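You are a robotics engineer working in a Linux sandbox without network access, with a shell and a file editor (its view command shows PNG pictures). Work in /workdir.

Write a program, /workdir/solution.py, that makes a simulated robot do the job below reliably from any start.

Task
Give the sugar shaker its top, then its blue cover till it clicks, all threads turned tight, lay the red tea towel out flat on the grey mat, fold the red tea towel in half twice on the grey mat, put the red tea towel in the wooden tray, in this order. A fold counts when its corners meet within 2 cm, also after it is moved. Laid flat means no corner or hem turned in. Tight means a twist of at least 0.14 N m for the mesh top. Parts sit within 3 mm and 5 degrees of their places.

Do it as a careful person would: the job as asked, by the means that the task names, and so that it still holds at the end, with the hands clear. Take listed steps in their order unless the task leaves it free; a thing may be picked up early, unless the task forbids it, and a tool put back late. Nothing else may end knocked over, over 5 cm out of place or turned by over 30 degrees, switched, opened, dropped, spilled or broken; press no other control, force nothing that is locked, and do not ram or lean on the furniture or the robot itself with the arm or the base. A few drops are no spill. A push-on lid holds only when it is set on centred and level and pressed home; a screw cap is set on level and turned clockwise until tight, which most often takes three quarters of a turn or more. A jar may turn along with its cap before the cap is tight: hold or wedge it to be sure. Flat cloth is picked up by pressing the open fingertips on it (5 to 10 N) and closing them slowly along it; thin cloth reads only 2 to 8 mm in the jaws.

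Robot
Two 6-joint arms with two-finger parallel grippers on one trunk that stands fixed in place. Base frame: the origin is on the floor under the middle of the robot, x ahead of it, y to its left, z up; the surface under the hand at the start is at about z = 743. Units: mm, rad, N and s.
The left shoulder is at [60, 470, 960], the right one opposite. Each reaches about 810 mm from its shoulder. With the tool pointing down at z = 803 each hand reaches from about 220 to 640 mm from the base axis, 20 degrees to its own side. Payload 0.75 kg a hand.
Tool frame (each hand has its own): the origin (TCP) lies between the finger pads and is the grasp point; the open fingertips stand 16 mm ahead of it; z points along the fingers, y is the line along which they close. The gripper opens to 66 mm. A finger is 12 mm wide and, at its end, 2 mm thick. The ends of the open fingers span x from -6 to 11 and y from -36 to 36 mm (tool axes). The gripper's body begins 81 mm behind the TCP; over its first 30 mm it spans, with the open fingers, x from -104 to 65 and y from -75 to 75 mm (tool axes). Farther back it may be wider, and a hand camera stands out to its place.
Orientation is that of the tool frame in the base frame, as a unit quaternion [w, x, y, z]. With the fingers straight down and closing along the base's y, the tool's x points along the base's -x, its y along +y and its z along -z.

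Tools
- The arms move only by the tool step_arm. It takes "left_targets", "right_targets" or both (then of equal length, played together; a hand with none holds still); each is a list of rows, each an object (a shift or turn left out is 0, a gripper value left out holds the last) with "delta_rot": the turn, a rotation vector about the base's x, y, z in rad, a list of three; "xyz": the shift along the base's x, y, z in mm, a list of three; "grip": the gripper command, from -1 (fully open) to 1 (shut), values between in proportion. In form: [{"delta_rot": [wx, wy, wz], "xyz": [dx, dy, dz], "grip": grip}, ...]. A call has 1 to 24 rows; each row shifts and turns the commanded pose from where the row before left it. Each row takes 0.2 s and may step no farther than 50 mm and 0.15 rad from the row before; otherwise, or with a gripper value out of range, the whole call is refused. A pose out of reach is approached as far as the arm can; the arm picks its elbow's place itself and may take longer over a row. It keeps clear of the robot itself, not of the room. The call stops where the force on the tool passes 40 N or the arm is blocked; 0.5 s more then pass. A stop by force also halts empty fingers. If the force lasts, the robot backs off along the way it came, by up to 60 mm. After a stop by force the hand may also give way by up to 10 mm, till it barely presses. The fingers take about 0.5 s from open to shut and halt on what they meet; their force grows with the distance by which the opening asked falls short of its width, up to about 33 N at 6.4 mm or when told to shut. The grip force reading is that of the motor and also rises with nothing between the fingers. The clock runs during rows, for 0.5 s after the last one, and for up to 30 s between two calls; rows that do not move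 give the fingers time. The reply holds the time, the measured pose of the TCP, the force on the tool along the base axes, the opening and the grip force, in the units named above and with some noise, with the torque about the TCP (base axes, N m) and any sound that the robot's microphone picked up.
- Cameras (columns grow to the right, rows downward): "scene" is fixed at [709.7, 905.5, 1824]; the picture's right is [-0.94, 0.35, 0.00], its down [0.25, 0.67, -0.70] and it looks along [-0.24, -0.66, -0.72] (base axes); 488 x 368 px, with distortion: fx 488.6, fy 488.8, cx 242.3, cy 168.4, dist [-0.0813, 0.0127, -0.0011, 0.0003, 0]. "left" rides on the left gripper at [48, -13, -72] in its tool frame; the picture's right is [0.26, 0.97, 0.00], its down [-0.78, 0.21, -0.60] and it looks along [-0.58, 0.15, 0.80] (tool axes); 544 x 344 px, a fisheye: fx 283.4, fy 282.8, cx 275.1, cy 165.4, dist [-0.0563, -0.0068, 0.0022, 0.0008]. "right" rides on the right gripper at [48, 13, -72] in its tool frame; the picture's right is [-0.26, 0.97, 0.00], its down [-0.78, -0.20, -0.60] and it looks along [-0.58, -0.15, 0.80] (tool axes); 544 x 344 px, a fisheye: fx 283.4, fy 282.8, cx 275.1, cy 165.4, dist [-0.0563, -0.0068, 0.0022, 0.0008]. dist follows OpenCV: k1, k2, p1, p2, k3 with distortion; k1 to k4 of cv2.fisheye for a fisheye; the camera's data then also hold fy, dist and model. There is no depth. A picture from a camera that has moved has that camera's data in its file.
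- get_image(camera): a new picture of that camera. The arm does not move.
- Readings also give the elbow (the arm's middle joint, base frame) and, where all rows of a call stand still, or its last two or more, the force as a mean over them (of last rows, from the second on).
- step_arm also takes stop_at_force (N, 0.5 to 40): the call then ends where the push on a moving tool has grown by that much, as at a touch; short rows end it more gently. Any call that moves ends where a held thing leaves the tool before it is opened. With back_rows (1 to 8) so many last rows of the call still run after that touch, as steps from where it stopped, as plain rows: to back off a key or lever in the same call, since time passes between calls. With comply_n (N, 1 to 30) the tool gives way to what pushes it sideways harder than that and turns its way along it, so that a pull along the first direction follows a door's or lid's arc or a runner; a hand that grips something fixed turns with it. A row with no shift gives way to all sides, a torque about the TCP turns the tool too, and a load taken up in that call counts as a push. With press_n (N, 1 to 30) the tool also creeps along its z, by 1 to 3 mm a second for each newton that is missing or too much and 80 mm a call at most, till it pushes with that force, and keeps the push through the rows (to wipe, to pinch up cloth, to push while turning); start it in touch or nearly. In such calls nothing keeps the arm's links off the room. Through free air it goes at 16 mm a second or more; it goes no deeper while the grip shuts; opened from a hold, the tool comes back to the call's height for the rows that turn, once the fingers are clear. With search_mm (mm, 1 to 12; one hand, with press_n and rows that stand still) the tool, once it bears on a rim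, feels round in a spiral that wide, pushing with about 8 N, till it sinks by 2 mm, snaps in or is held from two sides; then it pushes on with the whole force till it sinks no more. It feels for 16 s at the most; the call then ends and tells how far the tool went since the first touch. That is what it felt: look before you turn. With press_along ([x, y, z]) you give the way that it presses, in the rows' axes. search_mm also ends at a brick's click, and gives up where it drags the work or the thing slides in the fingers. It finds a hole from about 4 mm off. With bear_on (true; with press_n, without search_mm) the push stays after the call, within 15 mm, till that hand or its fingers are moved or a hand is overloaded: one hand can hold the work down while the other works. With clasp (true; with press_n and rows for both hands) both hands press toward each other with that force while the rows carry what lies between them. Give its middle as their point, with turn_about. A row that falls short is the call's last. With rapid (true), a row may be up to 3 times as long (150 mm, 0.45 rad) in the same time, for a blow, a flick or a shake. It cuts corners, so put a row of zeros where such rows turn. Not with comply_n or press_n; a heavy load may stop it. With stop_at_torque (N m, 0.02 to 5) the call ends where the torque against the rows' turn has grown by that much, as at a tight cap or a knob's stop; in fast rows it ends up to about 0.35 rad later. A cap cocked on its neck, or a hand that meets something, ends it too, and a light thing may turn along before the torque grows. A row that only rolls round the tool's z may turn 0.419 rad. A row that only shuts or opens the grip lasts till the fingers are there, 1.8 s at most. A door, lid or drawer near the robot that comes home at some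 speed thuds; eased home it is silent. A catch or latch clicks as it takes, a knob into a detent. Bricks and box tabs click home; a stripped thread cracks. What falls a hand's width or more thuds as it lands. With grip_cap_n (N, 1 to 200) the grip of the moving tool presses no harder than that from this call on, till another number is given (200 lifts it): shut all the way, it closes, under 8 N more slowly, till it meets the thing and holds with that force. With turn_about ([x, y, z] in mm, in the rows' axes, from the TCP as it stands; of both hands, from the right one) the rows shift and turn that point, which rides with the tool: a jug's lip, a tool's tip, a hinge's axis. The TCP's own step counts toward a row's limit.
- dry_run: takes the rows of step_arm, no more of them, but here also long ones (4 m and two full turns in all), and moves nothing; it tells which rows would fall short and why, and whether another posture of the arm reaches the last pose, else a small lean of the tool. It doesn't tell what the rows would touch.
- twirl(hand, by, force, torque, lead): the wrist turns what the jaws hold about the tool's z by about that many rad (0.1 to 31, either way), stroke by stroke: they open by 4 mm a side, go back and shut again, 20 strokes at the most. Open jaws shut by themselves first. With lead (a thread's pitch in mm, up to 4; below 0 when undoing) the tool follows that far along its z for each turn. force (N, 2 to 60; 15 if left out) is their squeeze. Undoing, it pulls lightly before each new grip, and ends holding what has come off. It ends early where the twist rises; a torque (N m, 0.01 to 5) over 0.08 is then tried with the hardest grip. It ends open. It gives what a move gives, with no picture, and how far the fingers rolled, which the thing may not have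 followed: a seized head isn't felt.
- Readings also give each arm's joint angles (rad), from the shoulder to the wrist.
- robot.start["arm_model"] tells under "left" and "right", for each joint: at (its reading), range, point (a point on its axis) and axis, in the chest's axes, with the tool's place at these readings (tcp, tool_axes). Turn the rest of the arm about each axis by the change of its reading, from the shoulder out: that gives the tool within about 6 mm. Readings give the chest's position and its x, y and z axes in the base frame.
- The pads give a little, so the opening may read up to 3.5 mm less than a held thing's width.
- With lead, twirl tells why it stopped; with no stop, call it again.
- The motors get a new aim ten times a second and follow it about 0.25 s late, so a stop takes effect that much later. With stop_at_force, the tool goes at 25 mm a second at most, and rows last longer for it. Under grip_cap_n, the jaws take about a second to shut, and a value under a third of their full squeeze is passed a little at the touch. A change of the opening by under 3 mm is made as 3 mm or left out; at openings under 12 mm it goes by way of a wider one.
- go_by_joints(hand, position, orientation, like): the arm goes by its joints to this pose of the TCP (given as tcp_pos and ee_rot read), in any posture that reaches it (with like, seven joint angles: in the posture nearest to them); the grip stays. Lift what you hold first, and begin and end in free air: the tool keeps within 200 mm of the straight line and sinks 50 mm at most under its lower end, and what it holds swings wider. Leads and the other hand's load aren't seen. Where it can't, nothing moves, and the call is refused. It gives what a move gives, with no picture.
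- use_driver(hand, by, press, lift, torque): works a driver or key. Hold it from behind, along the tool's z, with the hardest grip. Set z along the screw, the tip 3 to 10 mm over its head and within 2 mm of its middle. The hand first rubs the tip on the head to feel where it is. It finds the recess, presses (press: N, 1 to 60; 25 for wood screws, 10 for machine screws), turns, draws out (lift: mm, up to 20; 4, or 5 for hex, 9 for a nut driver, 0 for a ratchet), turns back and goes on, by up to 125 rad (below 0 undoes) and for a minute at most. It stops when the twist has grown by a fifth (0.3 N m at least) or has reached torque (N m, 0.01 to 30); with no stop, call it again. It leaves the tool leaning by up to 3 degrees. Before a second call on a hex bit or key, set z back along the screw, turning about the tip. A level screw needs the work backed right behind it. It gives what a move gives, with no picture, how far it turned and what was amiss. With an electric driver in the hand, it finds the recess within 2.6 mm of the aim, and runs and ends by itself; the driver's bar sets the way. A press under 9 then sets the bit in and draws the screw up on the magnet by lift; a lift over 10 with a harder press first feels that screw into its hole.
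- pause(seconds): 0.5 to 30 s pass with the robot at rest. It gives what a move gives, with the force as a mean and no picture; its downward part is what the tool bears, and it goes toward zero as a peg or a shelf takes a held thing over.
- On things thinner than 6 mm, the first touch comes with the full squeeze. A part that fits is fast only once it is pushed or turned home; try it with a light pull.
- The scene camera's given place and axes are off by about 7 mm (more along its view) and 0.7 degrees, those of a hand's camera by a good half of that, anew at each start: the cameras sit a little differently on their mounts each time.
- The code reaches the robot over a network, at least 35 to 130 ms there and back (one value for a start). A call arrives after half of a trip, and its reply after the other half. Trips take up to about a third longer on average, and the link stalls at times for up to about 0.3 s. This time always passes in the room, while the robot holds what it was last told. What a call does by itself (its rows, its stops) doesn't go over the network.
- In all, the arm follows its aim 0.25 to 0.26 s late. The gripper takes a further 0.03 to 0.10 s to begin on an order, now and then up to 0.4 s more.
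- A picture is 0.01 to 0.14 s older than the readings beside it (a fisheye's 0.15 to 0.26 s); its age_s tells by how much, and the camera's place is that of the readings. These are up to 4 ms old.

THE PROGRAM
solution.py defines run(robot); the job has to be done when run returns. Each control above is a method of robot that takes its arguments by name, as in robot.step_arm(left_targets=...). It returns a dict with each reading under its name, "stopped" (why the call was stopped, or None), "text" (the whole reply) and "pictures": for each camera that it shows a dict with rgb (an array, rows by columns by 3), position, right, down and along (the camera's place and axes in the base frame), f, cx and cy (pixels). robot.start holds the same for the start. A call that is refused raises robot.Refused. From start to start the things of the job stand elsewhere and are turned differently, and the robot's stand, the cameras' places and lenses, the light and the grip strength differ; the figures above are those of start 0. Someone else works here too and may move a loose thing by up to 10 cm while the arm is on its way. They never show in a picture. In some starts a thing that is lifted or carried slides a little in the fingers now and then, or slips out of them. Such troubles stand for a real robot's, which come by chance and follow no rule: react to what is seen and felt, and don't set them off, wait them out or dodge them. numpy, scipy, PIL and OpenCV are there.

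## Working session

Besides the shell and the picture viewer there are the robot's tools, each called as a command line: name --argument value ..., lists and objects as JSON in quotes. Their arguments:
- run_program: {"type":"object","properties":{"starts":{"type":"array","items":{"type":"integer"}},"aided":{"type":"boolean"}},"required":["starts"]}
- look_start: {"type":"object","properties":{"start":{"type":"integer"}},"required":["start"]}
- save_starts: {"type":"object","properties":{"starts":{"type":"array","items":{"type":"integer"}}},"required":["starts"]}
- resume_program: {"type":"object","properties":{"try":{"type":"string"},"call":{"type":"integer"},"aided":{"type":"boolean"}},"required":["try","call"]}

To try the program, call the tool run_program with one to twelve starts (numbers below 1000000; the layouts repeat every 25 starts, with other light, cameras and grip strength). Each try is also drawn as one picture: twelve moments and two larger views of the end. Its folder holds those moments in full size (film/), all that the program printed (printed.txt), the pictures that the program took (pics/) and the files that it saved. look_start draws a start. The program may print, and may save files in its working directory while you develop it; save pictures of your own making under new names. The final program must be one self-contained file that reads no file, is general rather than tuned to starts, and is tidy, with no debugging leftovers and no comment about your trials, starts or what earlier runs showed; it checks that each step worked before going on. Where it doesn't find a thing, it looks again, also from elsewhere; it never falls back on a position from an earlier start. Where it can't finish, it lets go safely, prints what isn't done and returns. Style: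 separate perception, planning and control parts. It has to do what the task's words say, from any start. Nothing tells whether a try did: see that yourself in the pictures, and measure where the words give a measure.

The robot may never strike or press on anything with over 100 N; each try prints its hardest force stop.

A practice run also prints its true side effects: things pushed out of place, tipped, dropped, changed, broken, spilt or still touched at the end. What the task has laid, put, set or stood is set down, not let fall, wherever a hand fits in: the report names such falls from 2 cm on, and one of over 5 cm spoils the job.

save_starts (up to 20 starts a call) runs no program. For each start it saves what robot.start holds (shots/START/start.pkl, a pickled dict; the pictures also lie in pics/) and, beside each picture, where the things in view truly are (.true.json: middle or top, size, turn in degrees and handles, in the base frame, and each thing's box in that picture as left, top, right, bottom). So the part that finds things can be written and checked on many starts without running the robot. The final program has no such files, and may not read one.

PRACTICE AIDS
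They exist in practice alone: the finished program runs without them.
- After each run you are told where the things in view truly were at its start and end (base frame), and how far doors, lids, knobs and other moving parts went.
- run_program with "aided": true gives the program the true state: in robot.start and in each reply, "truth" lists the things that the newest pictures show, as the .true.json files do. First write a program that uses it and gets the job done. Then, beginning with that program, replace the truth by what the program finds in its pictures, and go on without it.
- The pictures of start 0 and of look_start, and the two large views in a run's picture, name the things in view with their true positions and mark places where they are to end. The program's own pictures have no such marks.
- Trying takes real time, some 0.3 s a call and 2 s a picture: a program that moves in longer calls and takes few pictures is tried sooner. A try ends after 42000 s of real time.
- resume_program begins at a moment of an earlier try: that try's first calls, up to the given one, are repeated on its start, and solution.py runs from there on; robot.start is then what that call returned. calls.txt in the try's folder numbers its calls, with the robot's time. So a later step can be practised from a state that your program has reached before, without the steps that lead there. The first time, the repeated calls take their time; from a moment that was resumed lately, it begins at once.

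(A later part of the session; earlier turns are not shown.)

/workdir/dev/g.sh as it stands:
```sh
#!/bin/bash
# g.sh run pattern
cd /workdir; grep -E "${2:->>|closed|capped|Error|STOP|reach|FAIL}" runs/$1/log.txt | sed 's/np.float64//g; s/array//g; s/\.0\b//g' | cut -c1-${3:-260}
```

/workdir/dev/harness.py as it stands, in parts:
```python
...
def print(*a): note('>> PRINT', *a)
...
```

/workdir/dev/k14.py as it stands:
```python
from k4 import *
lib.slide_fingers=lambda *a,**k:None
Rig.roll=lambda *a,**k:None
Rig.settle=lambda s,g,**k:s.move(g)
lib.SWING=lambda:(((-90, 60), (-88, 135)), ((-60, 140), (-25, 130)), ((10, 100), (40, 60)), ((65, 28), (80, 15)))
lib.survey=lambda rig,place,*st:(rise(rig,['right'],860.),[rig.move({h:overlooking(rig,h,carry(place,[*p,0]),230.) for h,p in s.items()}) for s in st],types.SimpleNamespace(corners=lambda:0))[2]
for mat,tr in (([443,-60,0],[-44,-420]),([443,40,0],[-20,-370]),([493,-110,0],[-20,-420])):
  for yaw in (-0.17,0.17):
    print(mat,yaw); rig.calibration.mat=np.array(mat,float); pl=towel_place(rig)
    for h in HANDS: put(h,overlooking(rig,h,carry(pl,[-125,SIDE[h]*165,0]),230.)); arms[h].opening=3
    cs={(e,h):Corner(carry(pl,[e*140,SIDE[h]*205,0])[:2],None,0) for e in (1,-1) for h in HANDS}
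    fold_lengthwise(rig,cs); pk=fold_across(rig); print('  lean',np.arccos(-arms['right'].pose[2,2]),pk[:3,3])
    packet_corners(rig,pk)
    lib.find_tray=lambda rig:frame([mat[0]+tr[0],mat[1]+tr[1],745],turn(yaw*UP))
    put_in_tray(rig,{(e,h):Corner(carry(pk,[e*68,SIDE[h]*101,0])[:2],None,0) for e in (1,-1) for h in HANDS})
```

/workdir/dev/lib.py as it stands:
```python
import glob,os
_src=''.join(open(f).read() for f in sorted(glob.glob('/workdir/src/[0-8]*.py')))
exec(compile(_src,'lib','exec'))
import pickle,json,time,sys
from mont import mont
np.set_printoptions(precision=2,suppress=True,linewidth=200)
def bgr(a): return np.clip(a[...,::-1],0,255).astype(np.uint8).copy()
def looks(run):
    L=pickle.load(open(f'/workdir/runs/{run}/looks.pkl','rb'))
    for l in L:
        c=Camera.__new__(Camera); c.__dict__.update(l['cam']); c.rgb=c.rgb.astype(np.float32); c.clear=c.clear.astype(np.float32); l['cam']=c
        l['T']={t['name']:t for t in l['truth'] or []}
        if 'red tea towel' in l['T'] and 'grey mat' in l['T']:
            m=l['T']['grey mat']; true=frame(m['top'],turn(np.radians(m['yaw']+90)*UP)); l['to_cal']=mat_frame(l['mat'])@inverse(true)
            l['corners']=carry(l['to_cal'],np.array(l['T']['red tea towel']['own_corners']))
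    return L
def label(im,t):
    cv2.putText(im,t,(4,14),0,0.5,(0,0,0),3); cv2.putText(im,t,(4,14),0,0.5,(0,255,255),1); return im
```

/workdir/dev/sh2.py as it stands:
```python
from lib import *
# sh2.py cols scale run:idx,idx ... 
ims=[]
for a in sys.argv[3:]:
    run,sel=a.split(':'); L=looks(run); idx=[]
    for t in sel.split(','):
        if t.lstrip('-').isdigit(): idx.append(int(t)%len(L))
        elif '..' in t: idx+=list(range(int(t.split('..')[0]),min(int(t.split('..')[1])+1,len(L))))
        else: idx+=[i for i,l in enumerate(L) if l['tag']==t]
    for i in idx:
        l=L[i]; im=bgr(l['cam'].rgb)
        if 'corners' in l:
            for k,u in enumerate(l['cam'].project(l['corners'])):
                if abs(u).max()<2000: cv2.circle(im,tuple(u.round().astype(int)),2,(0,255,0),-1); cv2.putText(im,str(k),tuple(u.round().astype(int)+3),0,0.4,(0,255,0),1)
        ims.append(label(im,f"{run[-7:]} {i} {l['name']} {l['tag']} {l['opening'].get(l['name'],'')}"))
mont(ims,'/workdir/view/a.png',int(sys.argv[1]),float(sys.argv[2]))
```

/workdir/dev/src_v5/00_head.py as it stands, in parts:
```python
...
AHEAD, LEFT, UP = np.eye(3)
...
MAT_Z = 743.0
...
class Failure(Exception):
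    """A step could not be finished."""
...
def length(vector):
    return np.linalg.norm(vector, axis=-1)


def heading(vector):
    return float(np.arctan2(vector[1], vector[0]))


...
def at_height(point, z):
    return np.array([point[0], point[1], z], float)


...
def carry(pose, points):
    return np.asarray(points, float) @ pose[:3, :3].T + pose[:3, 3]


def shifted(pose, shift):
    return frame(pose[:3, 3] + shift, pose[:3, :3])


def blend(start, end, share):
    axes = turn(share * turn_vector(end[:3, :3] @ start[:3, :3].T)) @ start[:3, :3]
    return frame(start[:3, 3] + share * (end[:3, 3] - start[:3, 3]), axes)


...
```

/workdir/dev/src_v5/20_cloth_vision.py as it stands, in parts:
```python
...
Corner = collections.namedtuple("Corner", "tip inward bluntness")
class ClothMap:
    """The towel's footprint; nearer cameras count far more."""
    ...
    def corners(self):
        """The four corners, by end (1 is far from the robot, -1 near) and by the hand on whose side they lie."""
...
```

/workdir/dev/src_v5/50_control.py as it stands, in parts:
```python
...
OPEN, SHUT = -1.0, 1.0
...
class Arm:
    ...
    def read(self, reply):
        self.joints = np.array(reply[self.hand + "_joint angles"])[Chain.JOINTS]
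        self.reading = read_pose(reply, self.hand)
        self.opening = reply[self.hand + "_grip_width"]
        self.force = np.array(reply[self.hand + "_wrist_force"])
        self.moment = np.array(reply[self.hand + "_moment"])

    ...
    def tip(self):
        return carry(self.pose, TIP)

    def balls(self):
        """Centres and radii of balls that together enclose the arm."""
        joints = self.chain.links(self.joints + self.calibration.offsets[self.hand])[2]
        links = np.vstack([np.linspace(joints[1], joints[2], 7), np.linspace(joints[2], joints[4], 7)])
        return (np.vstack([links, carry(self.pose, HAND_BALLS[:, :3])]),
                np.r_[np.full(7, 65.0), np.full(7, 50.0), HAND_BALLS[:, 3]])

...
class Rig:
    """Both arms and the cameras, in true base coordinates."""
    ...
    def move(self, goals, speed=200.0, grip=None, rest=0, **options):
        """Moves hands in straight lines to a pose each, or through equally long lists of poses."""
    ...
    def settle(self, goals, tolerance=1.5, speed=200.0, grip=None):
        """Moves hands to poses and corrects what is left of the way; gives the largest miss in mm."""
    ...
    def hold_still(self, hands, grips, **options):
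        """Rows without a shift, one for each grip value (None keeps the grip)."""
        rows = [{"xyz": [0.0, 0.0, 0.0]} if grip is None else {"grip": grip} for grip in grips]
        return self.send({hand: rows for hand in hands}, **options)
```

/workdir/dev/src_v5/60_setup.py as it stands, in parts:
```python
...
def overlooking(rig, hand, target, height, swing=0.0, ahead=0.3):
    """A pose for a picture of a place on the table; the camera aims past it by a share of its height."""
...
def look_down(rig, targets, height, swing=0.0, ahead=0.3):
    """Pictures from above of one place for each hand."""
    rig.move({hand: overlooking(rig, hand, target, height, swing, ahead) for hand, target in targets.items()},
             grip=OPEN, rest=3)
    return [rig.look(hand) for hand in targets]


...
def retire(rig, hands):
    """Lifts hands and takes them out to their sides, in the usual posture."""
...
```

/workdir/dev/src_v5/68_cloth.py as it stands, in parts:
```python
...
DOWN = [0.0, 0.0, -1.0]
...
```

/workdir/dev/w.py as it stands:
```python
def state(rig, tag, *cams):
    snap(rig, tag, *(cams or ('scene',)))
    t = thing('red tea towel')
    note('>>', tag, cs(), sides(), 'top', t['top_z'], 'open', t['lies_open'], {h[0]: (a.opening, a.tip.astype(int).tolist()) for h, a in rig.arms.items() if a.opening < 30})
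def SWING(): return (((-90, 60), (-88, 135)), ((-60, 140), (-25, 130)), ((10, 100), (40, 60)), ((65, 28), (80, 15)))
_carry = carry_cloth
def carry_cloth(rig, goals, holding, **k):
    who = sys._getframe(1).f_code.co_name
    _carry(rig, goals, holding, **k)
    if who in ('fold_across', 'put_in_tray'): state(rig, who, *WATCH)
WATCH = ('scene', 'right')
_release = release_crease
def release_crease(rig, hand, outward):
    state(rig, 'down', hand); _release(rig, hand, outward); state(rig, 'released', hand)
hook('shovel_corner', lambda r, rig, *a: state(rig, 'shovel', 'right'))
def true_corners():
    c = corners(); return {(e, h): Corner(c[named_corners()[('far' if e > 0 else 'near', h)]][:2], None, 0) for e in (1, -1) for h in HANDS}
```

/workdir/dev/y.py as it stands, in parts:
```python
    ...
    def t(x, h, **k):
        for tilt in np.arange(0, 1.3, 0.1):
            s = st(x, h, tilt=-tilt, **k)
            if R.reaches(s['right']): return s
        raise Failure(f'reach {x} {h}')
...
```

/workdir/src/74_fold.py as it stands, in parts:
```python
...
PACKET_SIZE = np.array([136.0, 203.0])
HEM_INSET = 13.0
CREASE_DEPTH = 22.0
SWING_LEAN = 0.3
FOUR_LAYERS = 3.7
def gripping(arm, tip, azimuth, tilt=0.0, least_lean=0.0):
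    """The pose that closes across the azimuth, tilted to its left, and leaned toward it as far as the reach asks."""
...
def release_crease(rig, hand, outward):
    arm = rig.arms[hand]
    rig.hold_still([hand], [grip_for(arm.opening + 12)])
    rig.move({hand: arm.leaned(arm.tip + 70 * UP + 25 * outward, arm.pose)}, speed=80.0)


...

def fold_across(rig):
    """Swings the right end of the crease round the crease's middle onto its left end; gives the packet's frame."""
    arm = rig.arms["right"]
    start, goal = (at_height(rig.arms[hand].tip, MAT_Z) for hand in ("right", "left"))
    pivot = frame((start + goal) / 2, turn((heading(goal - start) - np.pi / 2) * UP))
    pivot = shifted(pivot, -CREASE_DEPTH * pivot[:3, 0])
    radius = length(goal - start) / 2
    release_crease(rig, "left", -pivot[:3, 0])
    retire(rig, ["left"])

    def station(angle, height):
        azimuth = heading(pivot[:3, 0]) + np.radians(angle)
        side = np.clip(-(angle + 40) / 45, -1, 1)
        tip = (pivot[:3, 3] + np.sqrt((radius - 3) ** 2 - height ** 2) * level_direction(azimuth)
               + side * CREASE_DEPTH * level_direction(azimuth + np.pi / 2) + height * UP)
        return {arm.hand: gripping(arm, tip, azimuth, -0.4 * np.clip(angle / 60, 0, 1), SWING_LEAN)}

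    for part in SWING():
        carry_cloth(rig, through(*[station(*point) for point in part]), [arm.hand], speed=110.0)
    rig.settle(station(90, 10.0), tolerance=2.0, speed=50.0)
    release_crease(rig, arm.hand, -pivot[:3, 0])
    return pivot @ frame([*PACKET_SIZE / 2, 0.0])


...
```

resume_program --try "041_start11" --call 117 --aided true

```text
start 11: the program ran to its end; ended at 294 s after 86 calls; force stops 0; side effects: none; picture: runs/053_start11/film.png
truly, at the start (base frame, mm): shaker can middle [625.0, -351.0, 781.0], turned -95.0 degrees; mesh top middle [605.0, -514.0, 750.0], turned -123.0 degrees; blue cover middle [568.0, 251.0, 746.0], turned -97.0 degrees; red tea towel middle [428.0, 341.0, 762.0], its own corners [[390.0, 315.0, 742.0], [424.0, 227.0, 741.0], [496.0, 242.0, 770.0], [512.0, 443.0, 741.0]], 26% lying open; grey mat top [443.0, -60.0, 743.0], turned -90.0 degrees; linen tray top [408.0, -452.0, 745.0], turned -91.0 degrees; tea towel middle [68.0, 948.0, 913.0], its own corners [[-46.0, 781.0, 911.0], [-41.0, 783.0, 913.0], [-42.0, 790.0, 914.0], [-42.0, 794.0, 916.0]], 26% lying open; wooden tray middle [408.0, -452.0, 752.0], turned -91.0 degrees
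truly, at the end (base frame, mm): shaker can middle [625.0, -351.0, 781.0], turned -95.0 degrees; mesh top middle [605.0, -514.0, 750.0], turned -123.0 degrees; blue cover middle [568.0, 251.0, 746.0], turned -97.0 degrees; red tea towel middle [405.0, -444.0, 749.0], its own corners [[361.0, -347.0, 764.0], [359.0, -347.0, 757.0], [290.0, -381.0, 748.0], [291.0, -378.0, 746.0]], 31% lying open; grey mat top [443.0, -60.0, 743.0], turned -90.0 degrees; linen tray top [408.0, -452.0, 745.0], turned -91.0 degrees; wooden tray middle [408.0, -452.0, 752.0], turned -91.0 degrees; tea towel middle [68.0, 948.0, 913.0], its own corners [[-46.0, 781.0, 911.0], [-41.0, 783.0, 913.0], [-42.0, 790.0, 914.0], [-42.0, 794.0, 916.0]], 26% lying open
```

```bash
cd /workdir; dev/g.sh 053_start11 '>>|Error|STOP' 220; cd dev && python3 sh2.py 4 0.6 053_start11:fold_across,down,released,survey,shovel,put_in_tray
```

```text
[2 185s] >> start [[287, -243, 746], [566, -247, 744], [574, 160, 744], [301, 167, 754]] [279, 408, 273, 411] top 754 open 0.99 {}
[12 212s] >> < pinch aim [([437, 150, 745]), ([ 427, -232,  745])] lean [0, 0.3] l:w2.4 tip[439 150 746] c3@117 r:w2.2 tip[ 428 -234  748] c1@121
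[16 220s] >> down [[442, -319, 741], [446, -315, 744], [454, 96, 746], [452, 96, 744]] [6, 412, 3, 416] top 767 open 0.5 {'l': (2.4, [329, 82, 753]), 'r': (2, [322, -301, 750])}
[20 224s] >> released [[442, -319, 741], [446, -315, 744], [454, 96, 746], [453, 95, 744]] [6, 412, 2, 415] top 763 open 0.51 {'l': (14.3, [304, 82, 821]), 'r': (2.2, [322, -301, 750])}
[26 232s] >> fold_across [[309, -250, 750], [325, -260, 755], [456, 93, 746], [454, 93, 744]] [20, 378, 3, 374] top 891 open 0.37 {'l': (14.3, [336, 598, 1009]), 'r': (2.2, [329, -238, 877])}
[30 236s] >> fold_across [[406, -224, 751], [437, -215, 765], [456, 94, 746], [454, 93, 744]] [35, 311, 3, 322] top 884 open 0.35 {'l': (14.3, [336, 598, 1009]), 'r': (2, [423, -176, 870])}
[34 239s] >> fold_across [[523, -100, 744], [511, -88, 744], [456, 93, 746], [454, 93, 744]] [17, 190, 3, 206] top 814 open 0.35 {'l': (14.3, [336, 598, 1009]), 'r': (2, [455, -13, 799])}
[38 242s] >> fold_across [[489, 54, 745], [479, 56, 744], [431, 117, 746], [431, 116, 744]] [10, 77, 2, 85] top 773 open 0.32 {'l': (14.3, [336, 598, 1009]), 'r': (2, [364, 68, 755])}
[41 246s] >> down [[453, 93, 745], [444, 93, 744], [384, 142, 746], [384, 140, 744]] [9, 78, 3, 84] top 772 open 0.32 {'l': (14.3, [336, 598, 1009]), 'r': (2, [329, 79, 754])}
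[45 249s] >> released [[454, 93, 745], [444, 93, 745], [384, 142, 746], [384, 140, 744]] [10, 78, 3, 85] top 765 open 0.32 {'l': (14.3, [336, 598, 1009]), 'r': (14.1, [303, 80, 823])}
[51 254s] >> packet [[454, 93, 745], [444, 93, 745], [384, 142, 746], [384, 140, 744]] [10, 78, 3, 85] top 765 open 0.32 {'l': (14.3, [336, 598, 1009])}
[66 275s] >> shovel [[453, 100, 745], [444, 100, 745], [380, 143, 746], [380, 142, 744]] [9, 77, 2, 85] top 766 open 0.3 {'l': (14.3, [337, 598, 1008]), 'r': (4, [348, -72, 745])}
[66 275s] >> < shovel_corner None
[70 280s] >> put_in_tray [[386, -212, 746], [378, -213, 746], [306, -186, 746], [306, -187, 744]] [8, 77, 2, 85] top 836 open 0.28 {'l': (14.3, [337, 598, 1008]), 'r': (3.7, [326, -391, 823])}
[74 284s] >> put_in_tray [[363, -341, 774], [361, -344, 769], [291, -366, 748], [291, -363, 746]] [6, 76, 4, 80] top 776 open 0.3 {'l': (14.3, [337, 598, 1008]), 'r': (3.7, [465, -517, 764])}
[76 285s] >> down [[364, -347, 765], [362, -347, 758], [292, -380, 748], [293, -377, 746]] [7, 78, 4, 79] top 767 open 0.31 {'l': (14.3, [337, 598, 1008]), 'r': (4.2, [479, -520, 755])}
[80 289s] >> released [[364, -347, 764], [362, -347, 757], [292, -380, 748], [293, -377, 746]] [7, 77, 4, 79] top 768 open 0.31 {'l': (14.3, [337, 598, 1008]), 'r': (16.3, [498, -537, 823])}
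[86 294s] >> tray [[364, -347, 764], [362, -347, 757], [292, -380, 748], [293, -377, 746]] [7, 77, 4, 79] top 768 open 0.31 {'l': (14.3, [337, 598, 1008])}
```

View /workdir/view/a.png

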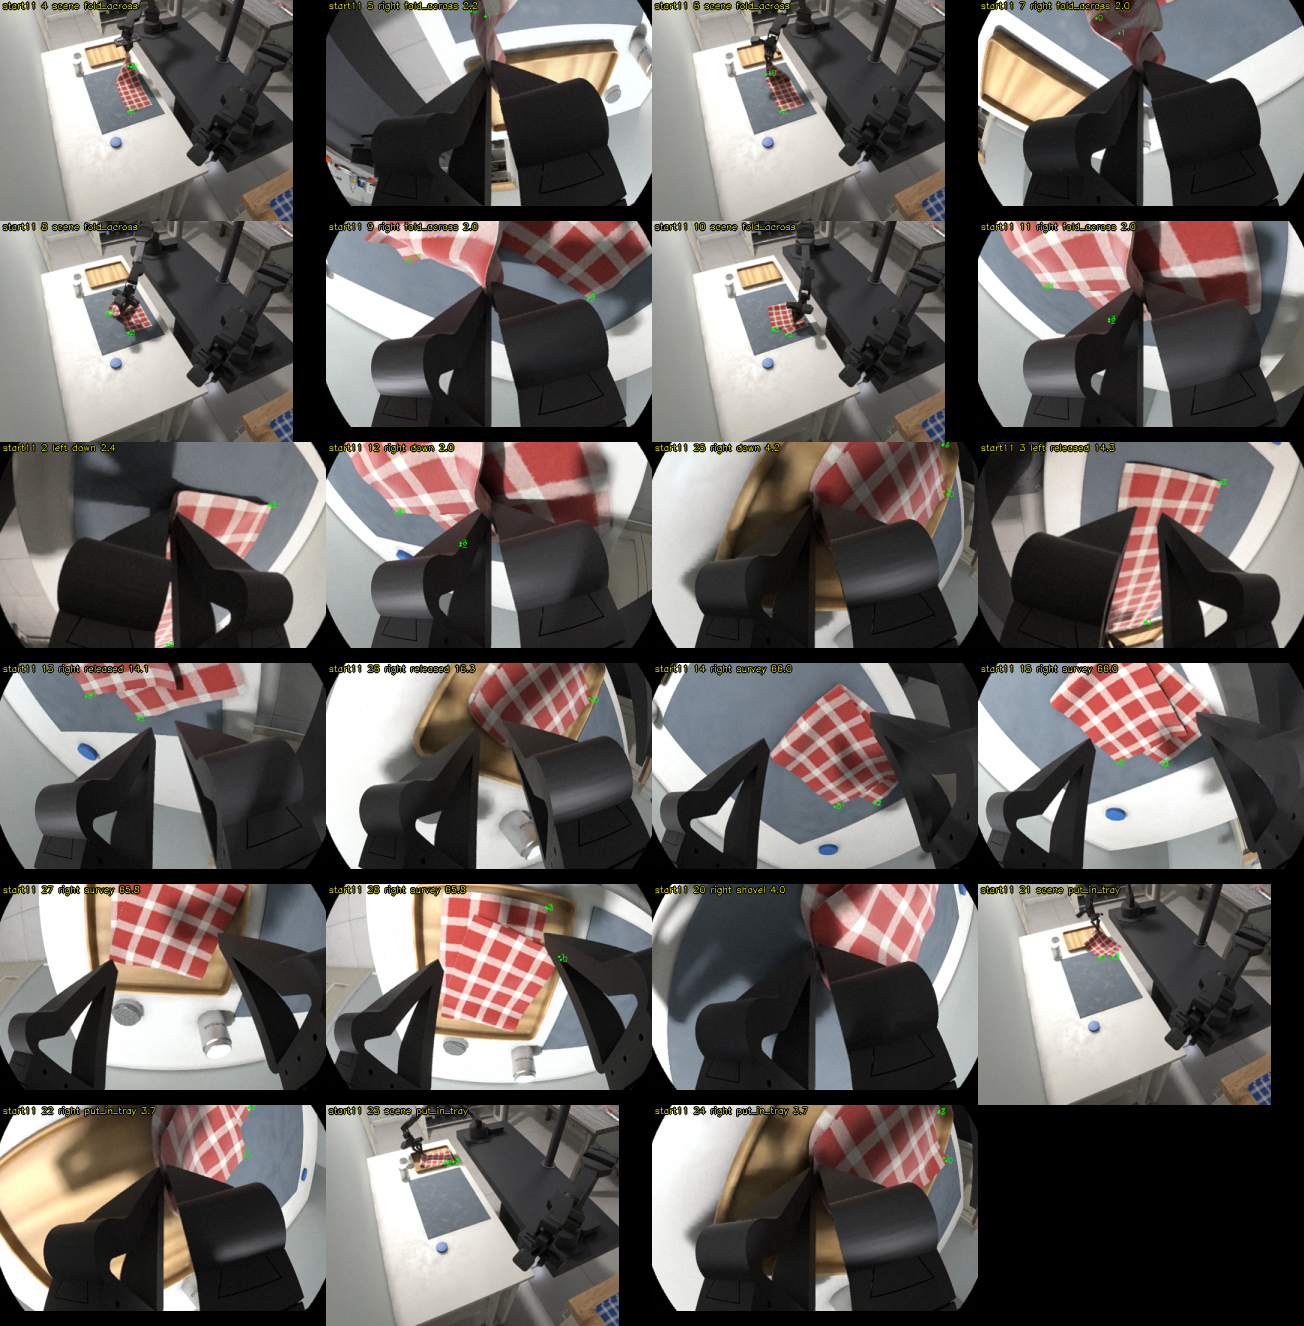

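```bash
cd /workdir && python3 - <<'EOF'
s=open('src/74_fold.py').read()
s=s.replace("SWING_LEAN = 0.3","SWING_LEAN = 0.5")
s=s.replace('''def fold_across(rig):''','''def pin_end(rig, pivot, radius):
    """Holds the strip's left end down by its hem, near its free corners."""
    arm, (across, along) = rig.arms["left"], pivot[:3, :2].T
    expected = carry(pivot, [PACKET_SIZE[0] + 10, radius + HEM_INSET, 0.0])
    corner = ClothMap(look_down(rig, {arm.hand: expected - 30 * across}, 190.0)).corner(expected, -across - along)
    if length(corner.tip - expected[:2]) > 20:
        raise Failure("the first fold did not come out square")
    pose = gripping(arm, at_height(corner.tip, MAT_Z + 6) - 28 * across - 12 * along, heading(-along) - 0.4, 0.0, 0.7)
    rig.move({arm.hand: shifted(pose, 50 * UP)}, grip=SHUT)
    rig.settle({arm.hand: shifted(pose, 12 * UP)}, tolerance=2.0, speed=100.0)
    rig.move({arm.hand: pose}, speed=50.0)
    rig.hold_still([arm.hand], [None] * 3, press_n=4.0, press_along=DOWN, bear_on=True)


def fold_across(rig):''')
s=s.replace('''    retire(rig, ["left"])

    def station(angle''','''    pin_end(rig, pivot, radius)

    def station(angle''')
s=s.replace('''    release_crease(rig, arm.hand, -pivot[:3, 0])
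    return pivot''','''    rig.move({"left": [shifted(rig.arms["left"].pose, 15 * UP + 15 * LEFT), shifted(rig.arms["left"].pose, 90 * UP + 90 * LEFT)]}, speed=100.0)
    release_crease(rig, arm.hand, -pivot[:3, 0])
    retire(rig, ["left"])
    return pivot''')
open('src/74_fold.py','w').write(s)
s=open('dev/w.py').read()
s=s.replace("(((-90, 60), (-88, 135)), ((-60, 140), (-25, 130)), ((10, 100), (40, 60)), ((65, 28), (80, 15)))","(((-90, 60), (-88, 135), (-60, 140), (-25, 130)), ((10, 110), (45, 90)), ((65, 60), (82, 28)))")
open('dev/w.py','w').write(s)
s=open('dev/k14.py').read()
s=s.replace("(((-90, 60), (-88, 135)), ((-60, 140), (-25, 130)), ((10, 100), (40, 60)), ((65, 28), (80, 15)))","(((-90, 60), (-88, 135), (-60, 140), (-25, 130)), ((10, 110), (45, 90)), ((65, 60), (82, 28)))")
s=s.replace("for mat,tr in","""lib.look_down=lambda rig,t,h,*a:rig.move({k:overlooking(rig,k,v,h) for k,v in t.items()})
lib.ClothMap=lambda *a:types.SimpleNamespace(corner=lambda p,i:Corner(p[:2],i,0))
_mv=Rig.move
def clear_move(self,goals,**k):
    n=len(next(iter(goals.values()))) if isinstance(next(iter(goals.values())),list) else 1
    worst=(999,)
    for i in range(n):
        g={h:(v[i] if isinstance(v,list) else v) for h,v in goals.items()}; p0={h:arms[h].pose for h in g}
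        for s in np.linspace(0.2,1,5):
            _mv(self,{h:blend(p0[h],g[h],s) for h in g})
            (a,ra),(b,rb)=arms['left'].balls(),arms['right'].balls(); d=length(a[:,None]-b)-ra[:,None]-rb
            worst=min(worst,(d.min(),np.unravel_index(d.argmin(),d.shape),arms['right'].tip.round().tolist()))
    if worst[0]<25: print('  close',sys._getframe(1).f_code.co_name,worst)
    return {'stopped':None}
Rig.move=clear_move
for mat,tr in""").replace("(-0.17,0.17)","(0.17,)")
open('dev/k14.py','w').write(s)
EOF
(cd dev && python3 k14.py)
```

```text
[443, -60, 0] 0.17
  close carry_cloth (np.float64(1.7830762579675081), (np.int64(20), np.int64(20)), [431.0, -8.0, 833.0])
  close carry_cloth (np.float64(-17.439401305282033), (np.int64(20), np.int64(20)), [401.0, 33.0, 809.0])
  close <lambda> (np.float64(7.011538675373494), (np.int64(15), np.int64(15)), [341.0, 73.0, 767.0])
  close fold_across (np.float64(14.943468173565122), (np.int64(15), np.int64(15)), [320.0, 79.0, 753.0])
  lean 0.6295376141890477 [366.    -8.51 743.  ]
[443, 40, 0] 0.17
  close carry_cloth (np.float64(1.7830412411347254), (np.int64(20), np.int64(20)), [431.0, -8.0, 833.0])
  close carry_cloth (np.float64(-17.438887901462195), (np.int64(20), np.int64(20)), [401.0, 33.0, 809.0])
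  close <lambda> (np.float64(7.011649858101464), (np.int64(15), np.int64(15)), [341.0, 73.0, 767.0])
  close fold_across (np.float64(14.94350997456253), (np.int64(15), np.int64(15)), [320.0, 79.0, 753.0])
  lean 0.6295376155640441 [366.   -8.5 743. ]
[493, -110, 0] 0.17
  close carry_cloth (np.float64(1.7827411641358992), (np.int64(20), np.int64(20)), [481.0, -33.0, 833.0])
  close carry_cloth (np.float64(-17.43809951087981), (np.int64(20), np.int64(20)), [451.0, 8.0, 809.0])
  close <lambda> (np.float64(7.0122256298212235), (np.int64(15), np.int64(15)), [391.0, 48.0, 767.0])
  close fold_across (np.float64(14.942476435774026), (np.int64(15), np.int64(15)), [370.0, 54.0, 753.0])
  lean 0.6295422155662989 [416.  -33.5 743. ]
```

```bash
cd /workdir && wc -l src/*.py && cat src/74_fold.py && cat dev/w.py dev/y1.py dev/k14.py dev/build.sh
```

```text
  159 src/00_head.py
  298 src/10_camera.py
  169 src/20_cloth_vision.py
  135 src/30_part_vision.py
  235 src/50_control.py
  103 src/60_setup.py
  386 src/65_shaker.py
   75 src/68_cloth.py
  315 src/70_spread.py
  148 src/74_fold.py
 2023 total


# ======================================================================================
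# Planning: folding the towel and putting it away
# ======================================================================================

PACKET_SIZE = np.array([136.0, 203.0])
HEM_INSET = 13.0
CREASE_DEPTH = 22.0
SWING_LEAN = 0.5
FOUR_LAYERS = 3.7


def gripping(arm, tip, azimuth, tilt=0.0, least_lean=0.0):
    """The pose that closes across the azimuth, tilted to its left, and leaned toward it as far as the reach asks."""
    for lean in np.arange(least_lean, 1.2, 0.05):
        pose = tip_pose(tip, turn(tilt * level_direction(azimuth)) @ tool_pose(np.zeros(3), azimuth, lean)[:3, :3])
        if arm.reaches(pose) and arm.reaches(shifted(pose, 20 * UP)):
            return pose
    raise Failure("the towel lies out of reach")


def release_crease(rig, hand, outward):
    arm = rig.arms[hand]
    rig.hold_still([hand], [grip_for(arm.opening + 12)])
    rig.move({hand: arm.leaned(arm.tip + 70 * UP + 25 * outward, arm.pose)}, speed=80.0)


def fold_lengthwise(rig, corners):
    """Lifts the flat towel by the middles of its short hems and lays it down doubled; the hands keep hold."""
    place, poses = towel_place(rig), {}
    leans = {"left": 0.0, "right": SWING_LEAN}
    for hand, arm in rig.arms.items():
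        far, near = corners[1, hand].tip, corners[-1, hand].tip
        azimuth = heading(far - near) - np.pi / 2
        middle = at_height((far + near) / 2, MAT_Z + 2) + SIDE[hand] * HEM_INSET * level_direction(azimuth)
        poses[hand] = gripping(arm, middle, azimuth, 0.0, leans[hand])
    rig.move({"right": [shifted(tool_pose(poses["right"][:3, 3], azimuth), 120 * UP) for azimuth in (0.0, -np.pi / 2)]})
    pinch(rig, poses, 46.0)
    span = length(rig.arms["left"].tip - rig.arms["right"].tip)
    shift = min(rig.calibration.mat[1] - 25, -110.0) - place[1, 3]

    def station(x, height, tilt=0.0):
        floors = {"left": 0.0, "right": 50.0 * (place[1, 3] + shift < rig.calibration.mat[1] - 60)}
        return {hand: gripping(arm, carry(place, [x, shift + SIDE[hand] * span / 2, max(height, floors[hand])]),
                               heading(-place[:3, 1]), tilt * (hand == "left"), leans[hand]) for hand, arm in rig.arms.items()}

    carry_cloth(rig, through(lifted(rig, HANDS, 58.0), station(25.0, 160.0), station(65.0, 160.0)), HANDS, speed=120.0, rest=3)
    carry_cloth(rig, through(station(80.0, 120.0), station(20.0, 90.0), station(-30.0, 50.0, 0.2), station(-80.0, 18.0, 0.4)),
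                HANDS, speed=100.0)
    rig.settle(station(-100.0, 8.0, 0.4), speed=80.0, tolerance=3.0)


def pin_end(rig, pivot, radius):
    """Holds the strip's left end down by its hem, near its free corners."""
    arm, (across, along) = rig.arms["left"], pivot[:3, :2].T
    expected = carry(pivot, [PACKET_SIZE[0] + 10, radius + HEM_INSET, 0.0])
    corner = ClothMap(look_down(rig, {arm.hand: expected - 30 * across}, 190.0)).corner(expected, -across - along)
    if length(corner.tip - expected[:2]) > 20:
        raise Failure("the first fold did not come out square")
    pose = gripping(arm, at_height(corner.tip, MAT_Z + 6) - 28 * across - 12 * along, heading(-along) - 0.4, 0.0, 0.7)
    rig.move({arm.hand: shifted(pose, 50 * UP)}, grip=SHUT)
    rig.settle({arm.hand: shifted(pose, 12 * UP)}, tolerance=2.0, speed=100.0)
    rig.move({arm.hand: pose}, speed=50.0)
    rig.hold_still([arm.hand], [None] * 3, press_n=4.0, press_along=DOWN, bear_on=True)


def fold_across(rig):
    """Swings the right end of the crease round the crease's middle onto its left end; gives the packet's frame."""
    arm = rig.arms["right"]
    start, goal = (at_height(rig.arms[hand].tip, MAT_Z) for hand in ("right", "left"))
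    pivot = frame((start + goal) / 2, turn((heading(goal - start) - np.pi / 2) * UP))
    pivot = shifted(pivot, -CREASE_DEPTH * pivot[:3, 0])
    radius = length(goal - start) / 2
    release_crease(rig, "left", -pivot[:3, 0])
    pin_end(rig, pivot, radius)

    def station(angle, height):
        azimuth = heading(pivot[:3, 0]) + np.radians(angle)
        side = np.clip(-(angle + 40) / 45, -1, 1)
        tip = (pivot[:3, 3] + np.sqrt((radius - 3) ** 2 - height ** 2) * level_direction(azimuth)
               + side * CREASE_DEPTH * level_direction(azimuth + np.pi / 2) + height * UP)
        return {arm.hand: gripping(arm, tip, azimuth, -0.4 * np.clip(angle / 60, 0, 1), SWING_LEAN)}

    for part in SWING():
        carry_cloth(rig, through(*[station(*point) for point in part]), [arm.hand], speed=110.0)
    rig.settle(station(90, 10.0), tolerance=2.0, speed=50.0)
    rig.move({"left": [shifted(rig.arms["left"].pose, 15 * UP + 15 * LEFT), shifted(rig.arms["left"].pose, 90 * UP + 90 * LEFT)]}, speed=100.0)
    release_crease(rig, arm.hand, -pivot[:3, 0])
    retire(rig, ["left"])
    return pivot @ frame([*PACKET_SIZE / 2, 0.0])


def packet_corners(rig, place):
    """The corners of the twice folded towel, which has to lie square."""
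    corners = survey(rig, place, {"right": (0, -60)}, {"right": (0, 60)}).corners()
    return corners


def find_tray(rig):
    """The tray's frame, from close by."""
    hand = "right"
    tray = spot_tray([rig.look("scene")], 5.0)
    targets = [] if tray is None else [tray[:3, 3]]
    for target in targets + [np.array([x, -450.0, TABLE_Z]) for x in (420.0, 600.0)]:
        for _ in range(3):
            tray = spot_tray([look_down(rig, {hand: target}, 330.0, swing, ahead)[0]
                              for swing, ahead in ((-0.4, 0.1), (0.4, 0.4))], 3.0)
            if tray is None:
                break
            if length((tray[:3, 3] - target)[:2]) < 45:
                return tray
            target = tray[:3, 3]
    raise Failure("the wooden tray was not found")


def shovel_corner(rig, arm, tip, inward):
    """Pushes one finger under a folded corner and clamps all its layers on that finger."""
    hand, shares = arm.hand, np.linspace(0, 1, 11)
    openings, poses = 44.0 - 40.0 * shares, []
    for share, opening in zip(shares, openings):
        pose = gripping(arm, at_height(tip, MAT_Z + 1) + (37 * share - 5) * inward, heading(inward) - np.pi / 2, 0.2 + 0.3 * share ** 2)
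        poses.append(shifted(pose, opening / 2 * pose[:3, 1]))
    rig.move({hand: shifted(poses[0], 50 * UP)}, grip=grip_for(openings[0]))
    rig.settle({hand: shifted(poses[0], 14 * UP)}, tolerance=2.0, speed=120.0)
    rig.move({hand: poses[0]}, speed=60.0)
    rig.hold_still([hand], [None] * 3, press_n=6.0, press_along=DOWN)
    rows = [{"xyz": (after - before)[:3, 3].tolist(), "delta_rot": turn_vector(after[:3, :3] @ before[:3, :3].T).tolist(),
             "grip": grip_for(opening)} for before, after, opening in zip(poses, poses[1:], openings[1:])]
    rig.send({hand: rows + [{"xyz": [0.0, 0.0, 0.0], "grip": SHUT}] * 2}, press_n=6.0, press_along=DOWN)
    rig.hold_still([hand], [None, None])


def put_in_tray(rig, corners):
    """Takes the packet by its folded corner and draws it over the tray's rim."""
    arm, tray = rig.arms["right"], find_tray(rig)
    tip = corners[-1, "right"].tip
    inward = level_direction(heading(corners[1, "left"].tip - tip))
    shovel_corner(rig, arm, tip, inward)

    def station(x, y, height, course):
        return {arm.hand: gripping(arm, carry(tray, [x, y, height]), heading(tray[:3, 0]) + np.radians(course + 90), 0.5)}

    carry_cloth(rig, through({arm.hand: shifted(arm.pose, 40 * UP - 20 * LEFT)}, station(-95, 150, 70, -95), station(-85, 60, 70, -85)), [arm.hand], speed=110.0)
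    carry_cloth(rig, through(station(-45, -10, 60, -70), station(15, -50, 45, -52), station(55, -62, 22, -42)), [arm.hand], speed=110.0)
    rig.settle(station(72, -65, 8, -40), tolerance=3.0, speed=50.0)
    release_crease(rig, arm.hand, tray[:3, :3] @ level_direction(-0.7))
    return packet_corners(rig, tray @ frame(np.zeros(3), turn(np.pi / 2 * UP)))
def state(rig, tag, *cams):
    snap(rig, tag, *(cams or ('scene',)))
    t = thing('red tea towel')
    note('>>', tag, cs(), sides(), 'top', t['top_z'], 'open', t['lies_open'], {h[0]: (a.opening, a.tip.astype(int).tolist()) for h, a in rig.arms.items() if a.opening < 30})
def SWING(): return (((-90, 60), (-88, 135), (-60, 140), (-25, 130)), ((10, 110), (45, 90)), ((65, 60), (82, 28)))
_carry = carry_cloth
def carry_cloth(rig, goals, holding, **k):
    who = sys._getframe(1).f_code.co_name
    _carry(rig, goals, holding, **k)
    if who in ('fold_across', 'put_in_tray'): state(rig, who, *WATCH)
WATCH = ('scene', 'right')
_release = release_crease
def release_crease(rig, hand, outward):
    state(rig, 'down', hand); _release(rig, hand, outward); state(rig, 'released', hand)
hook('shovel_corner', lambda r, rig, *a: state(rig, 'shovel', 'right'))
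def true_corners():
    c = corners(); return {(e, h): Corner(c[named_corners()[('far' if e > 0 else 'near', h)]][:2], None, 0) for e in (1, -1) for h in HANDS}
def experiment(robot):
    rig = resumed(robot, '041_start11'); state(rig, 'start')
    fold_lengthwise(rig, true_corners())
    c = packet_corners(rig, fold_across(rig)); state(rig, 'packet')
    put_in_tray(rig, c); state(rig, 'tray')
from k4 import *
lib.slide_fingers=lambda *a,**k:None
Rig.roll=lambda *a,**k:None
Rig.settle=lambda s,g,**k:s.move(g)
lib.SWING=lambda:(((-90, 60), (-88, 135), (-60, 140), (-25, 130)), ((10, 110), (45, 90)), ((65, 60), (82, 28)))
lib.survey=lambda rig,place,*st:(rise(rig,['right'],860.),[rig.move({h:overlooking(rig,h,carry(place,[*p,0]),230.) for h,p in s.items()}) for s in st],types.SimpleNamespace(corners=lambda:0))[2]
lib.look_down=lambda rig,t,h,*a:rig.move({k:overlooking(rig,k,v,h) for k,v in t.items()})
lib.ClothMap=lambda *a:types.SimpleNamespace(corner=lambda p,i:Corner(p[:2],i,0))
_mv=Rig.move
def clear_move(self,goals,**k):
    n=len(next(iter(goals.values()))) if isinstance(next(iter(goals.values())),list) else 1
    worst=(999,)
    for i in range(n):
        g={h:(v[i] if isinstance(v,list) else v) for h,v in goals.items()}; p0={h:arms[h].pose for h in g}
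        for s in np.linspace(0.2,1,5):
            _mv(self,{h:blend(p0[h],g[h],s) for h in g})
            (a,ra),(b,rb)=arms['left'].balls(),arms['right'].balls(); d=length(a[:,None]-b)-ra[:,None]-rb
            worst=min(worst,(d.min(),np.unravel_index(d.argmin(),d.shape),arms['right'].tip.round().tolist()))
    if worst[0]<25: print('  close',sys._getframe(1).f_code.co_name,worst)
    return {'stopped':None}
Rig.move=clear_move
for mat,tr in (([443,-60,0],[-44,-420]),([443,40,0],[-20,-370]),([493,-110,0],[-20,-420])):
  for yaw in (0.17,):
    print(mat,yaw); rig.calibration.mat=np.array(mat,float); pl=towel_place(rig)
    for h in HANDS: put(h,overlooking(rig,h,carry(pl,[-125,SIDE[h]*165,0]),230.)); arms[h].opening=3
    cs={(e,h):Corner(carry(pl,[e*140,SIDE[h]*205,0])[:2],None,0) for e in (1,-1) for h in HANDS}
    fold_lengthwise(rig,cs); pk=fold_across(rig); print('  lean',np.arccos(-arms['right'].pose[2,2]),pk[:3,3])
    packet_corners(rig,pk)
    lib.find_tray=lambda rig:frame([mat[0]+tr[0],mat[1]+tr[1],745],turn(yaw*UP))
    put_in_tray(rig,{(e,h):Corner(carry(pk,[e*68,SIDE[h]*101,0])[:2],None,0) for e in (1,-1) for h in HANDS})
#!/bin/bash
cd /workdir
if [ -z "$1" ]; then cat src/*.py > solution.py; else cat src/[0-8]*.py dev/harness.py $(for n in "$@"; do echo dev/$n.py; done) > solution.py; fi
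python3 dev/names.py && date
```

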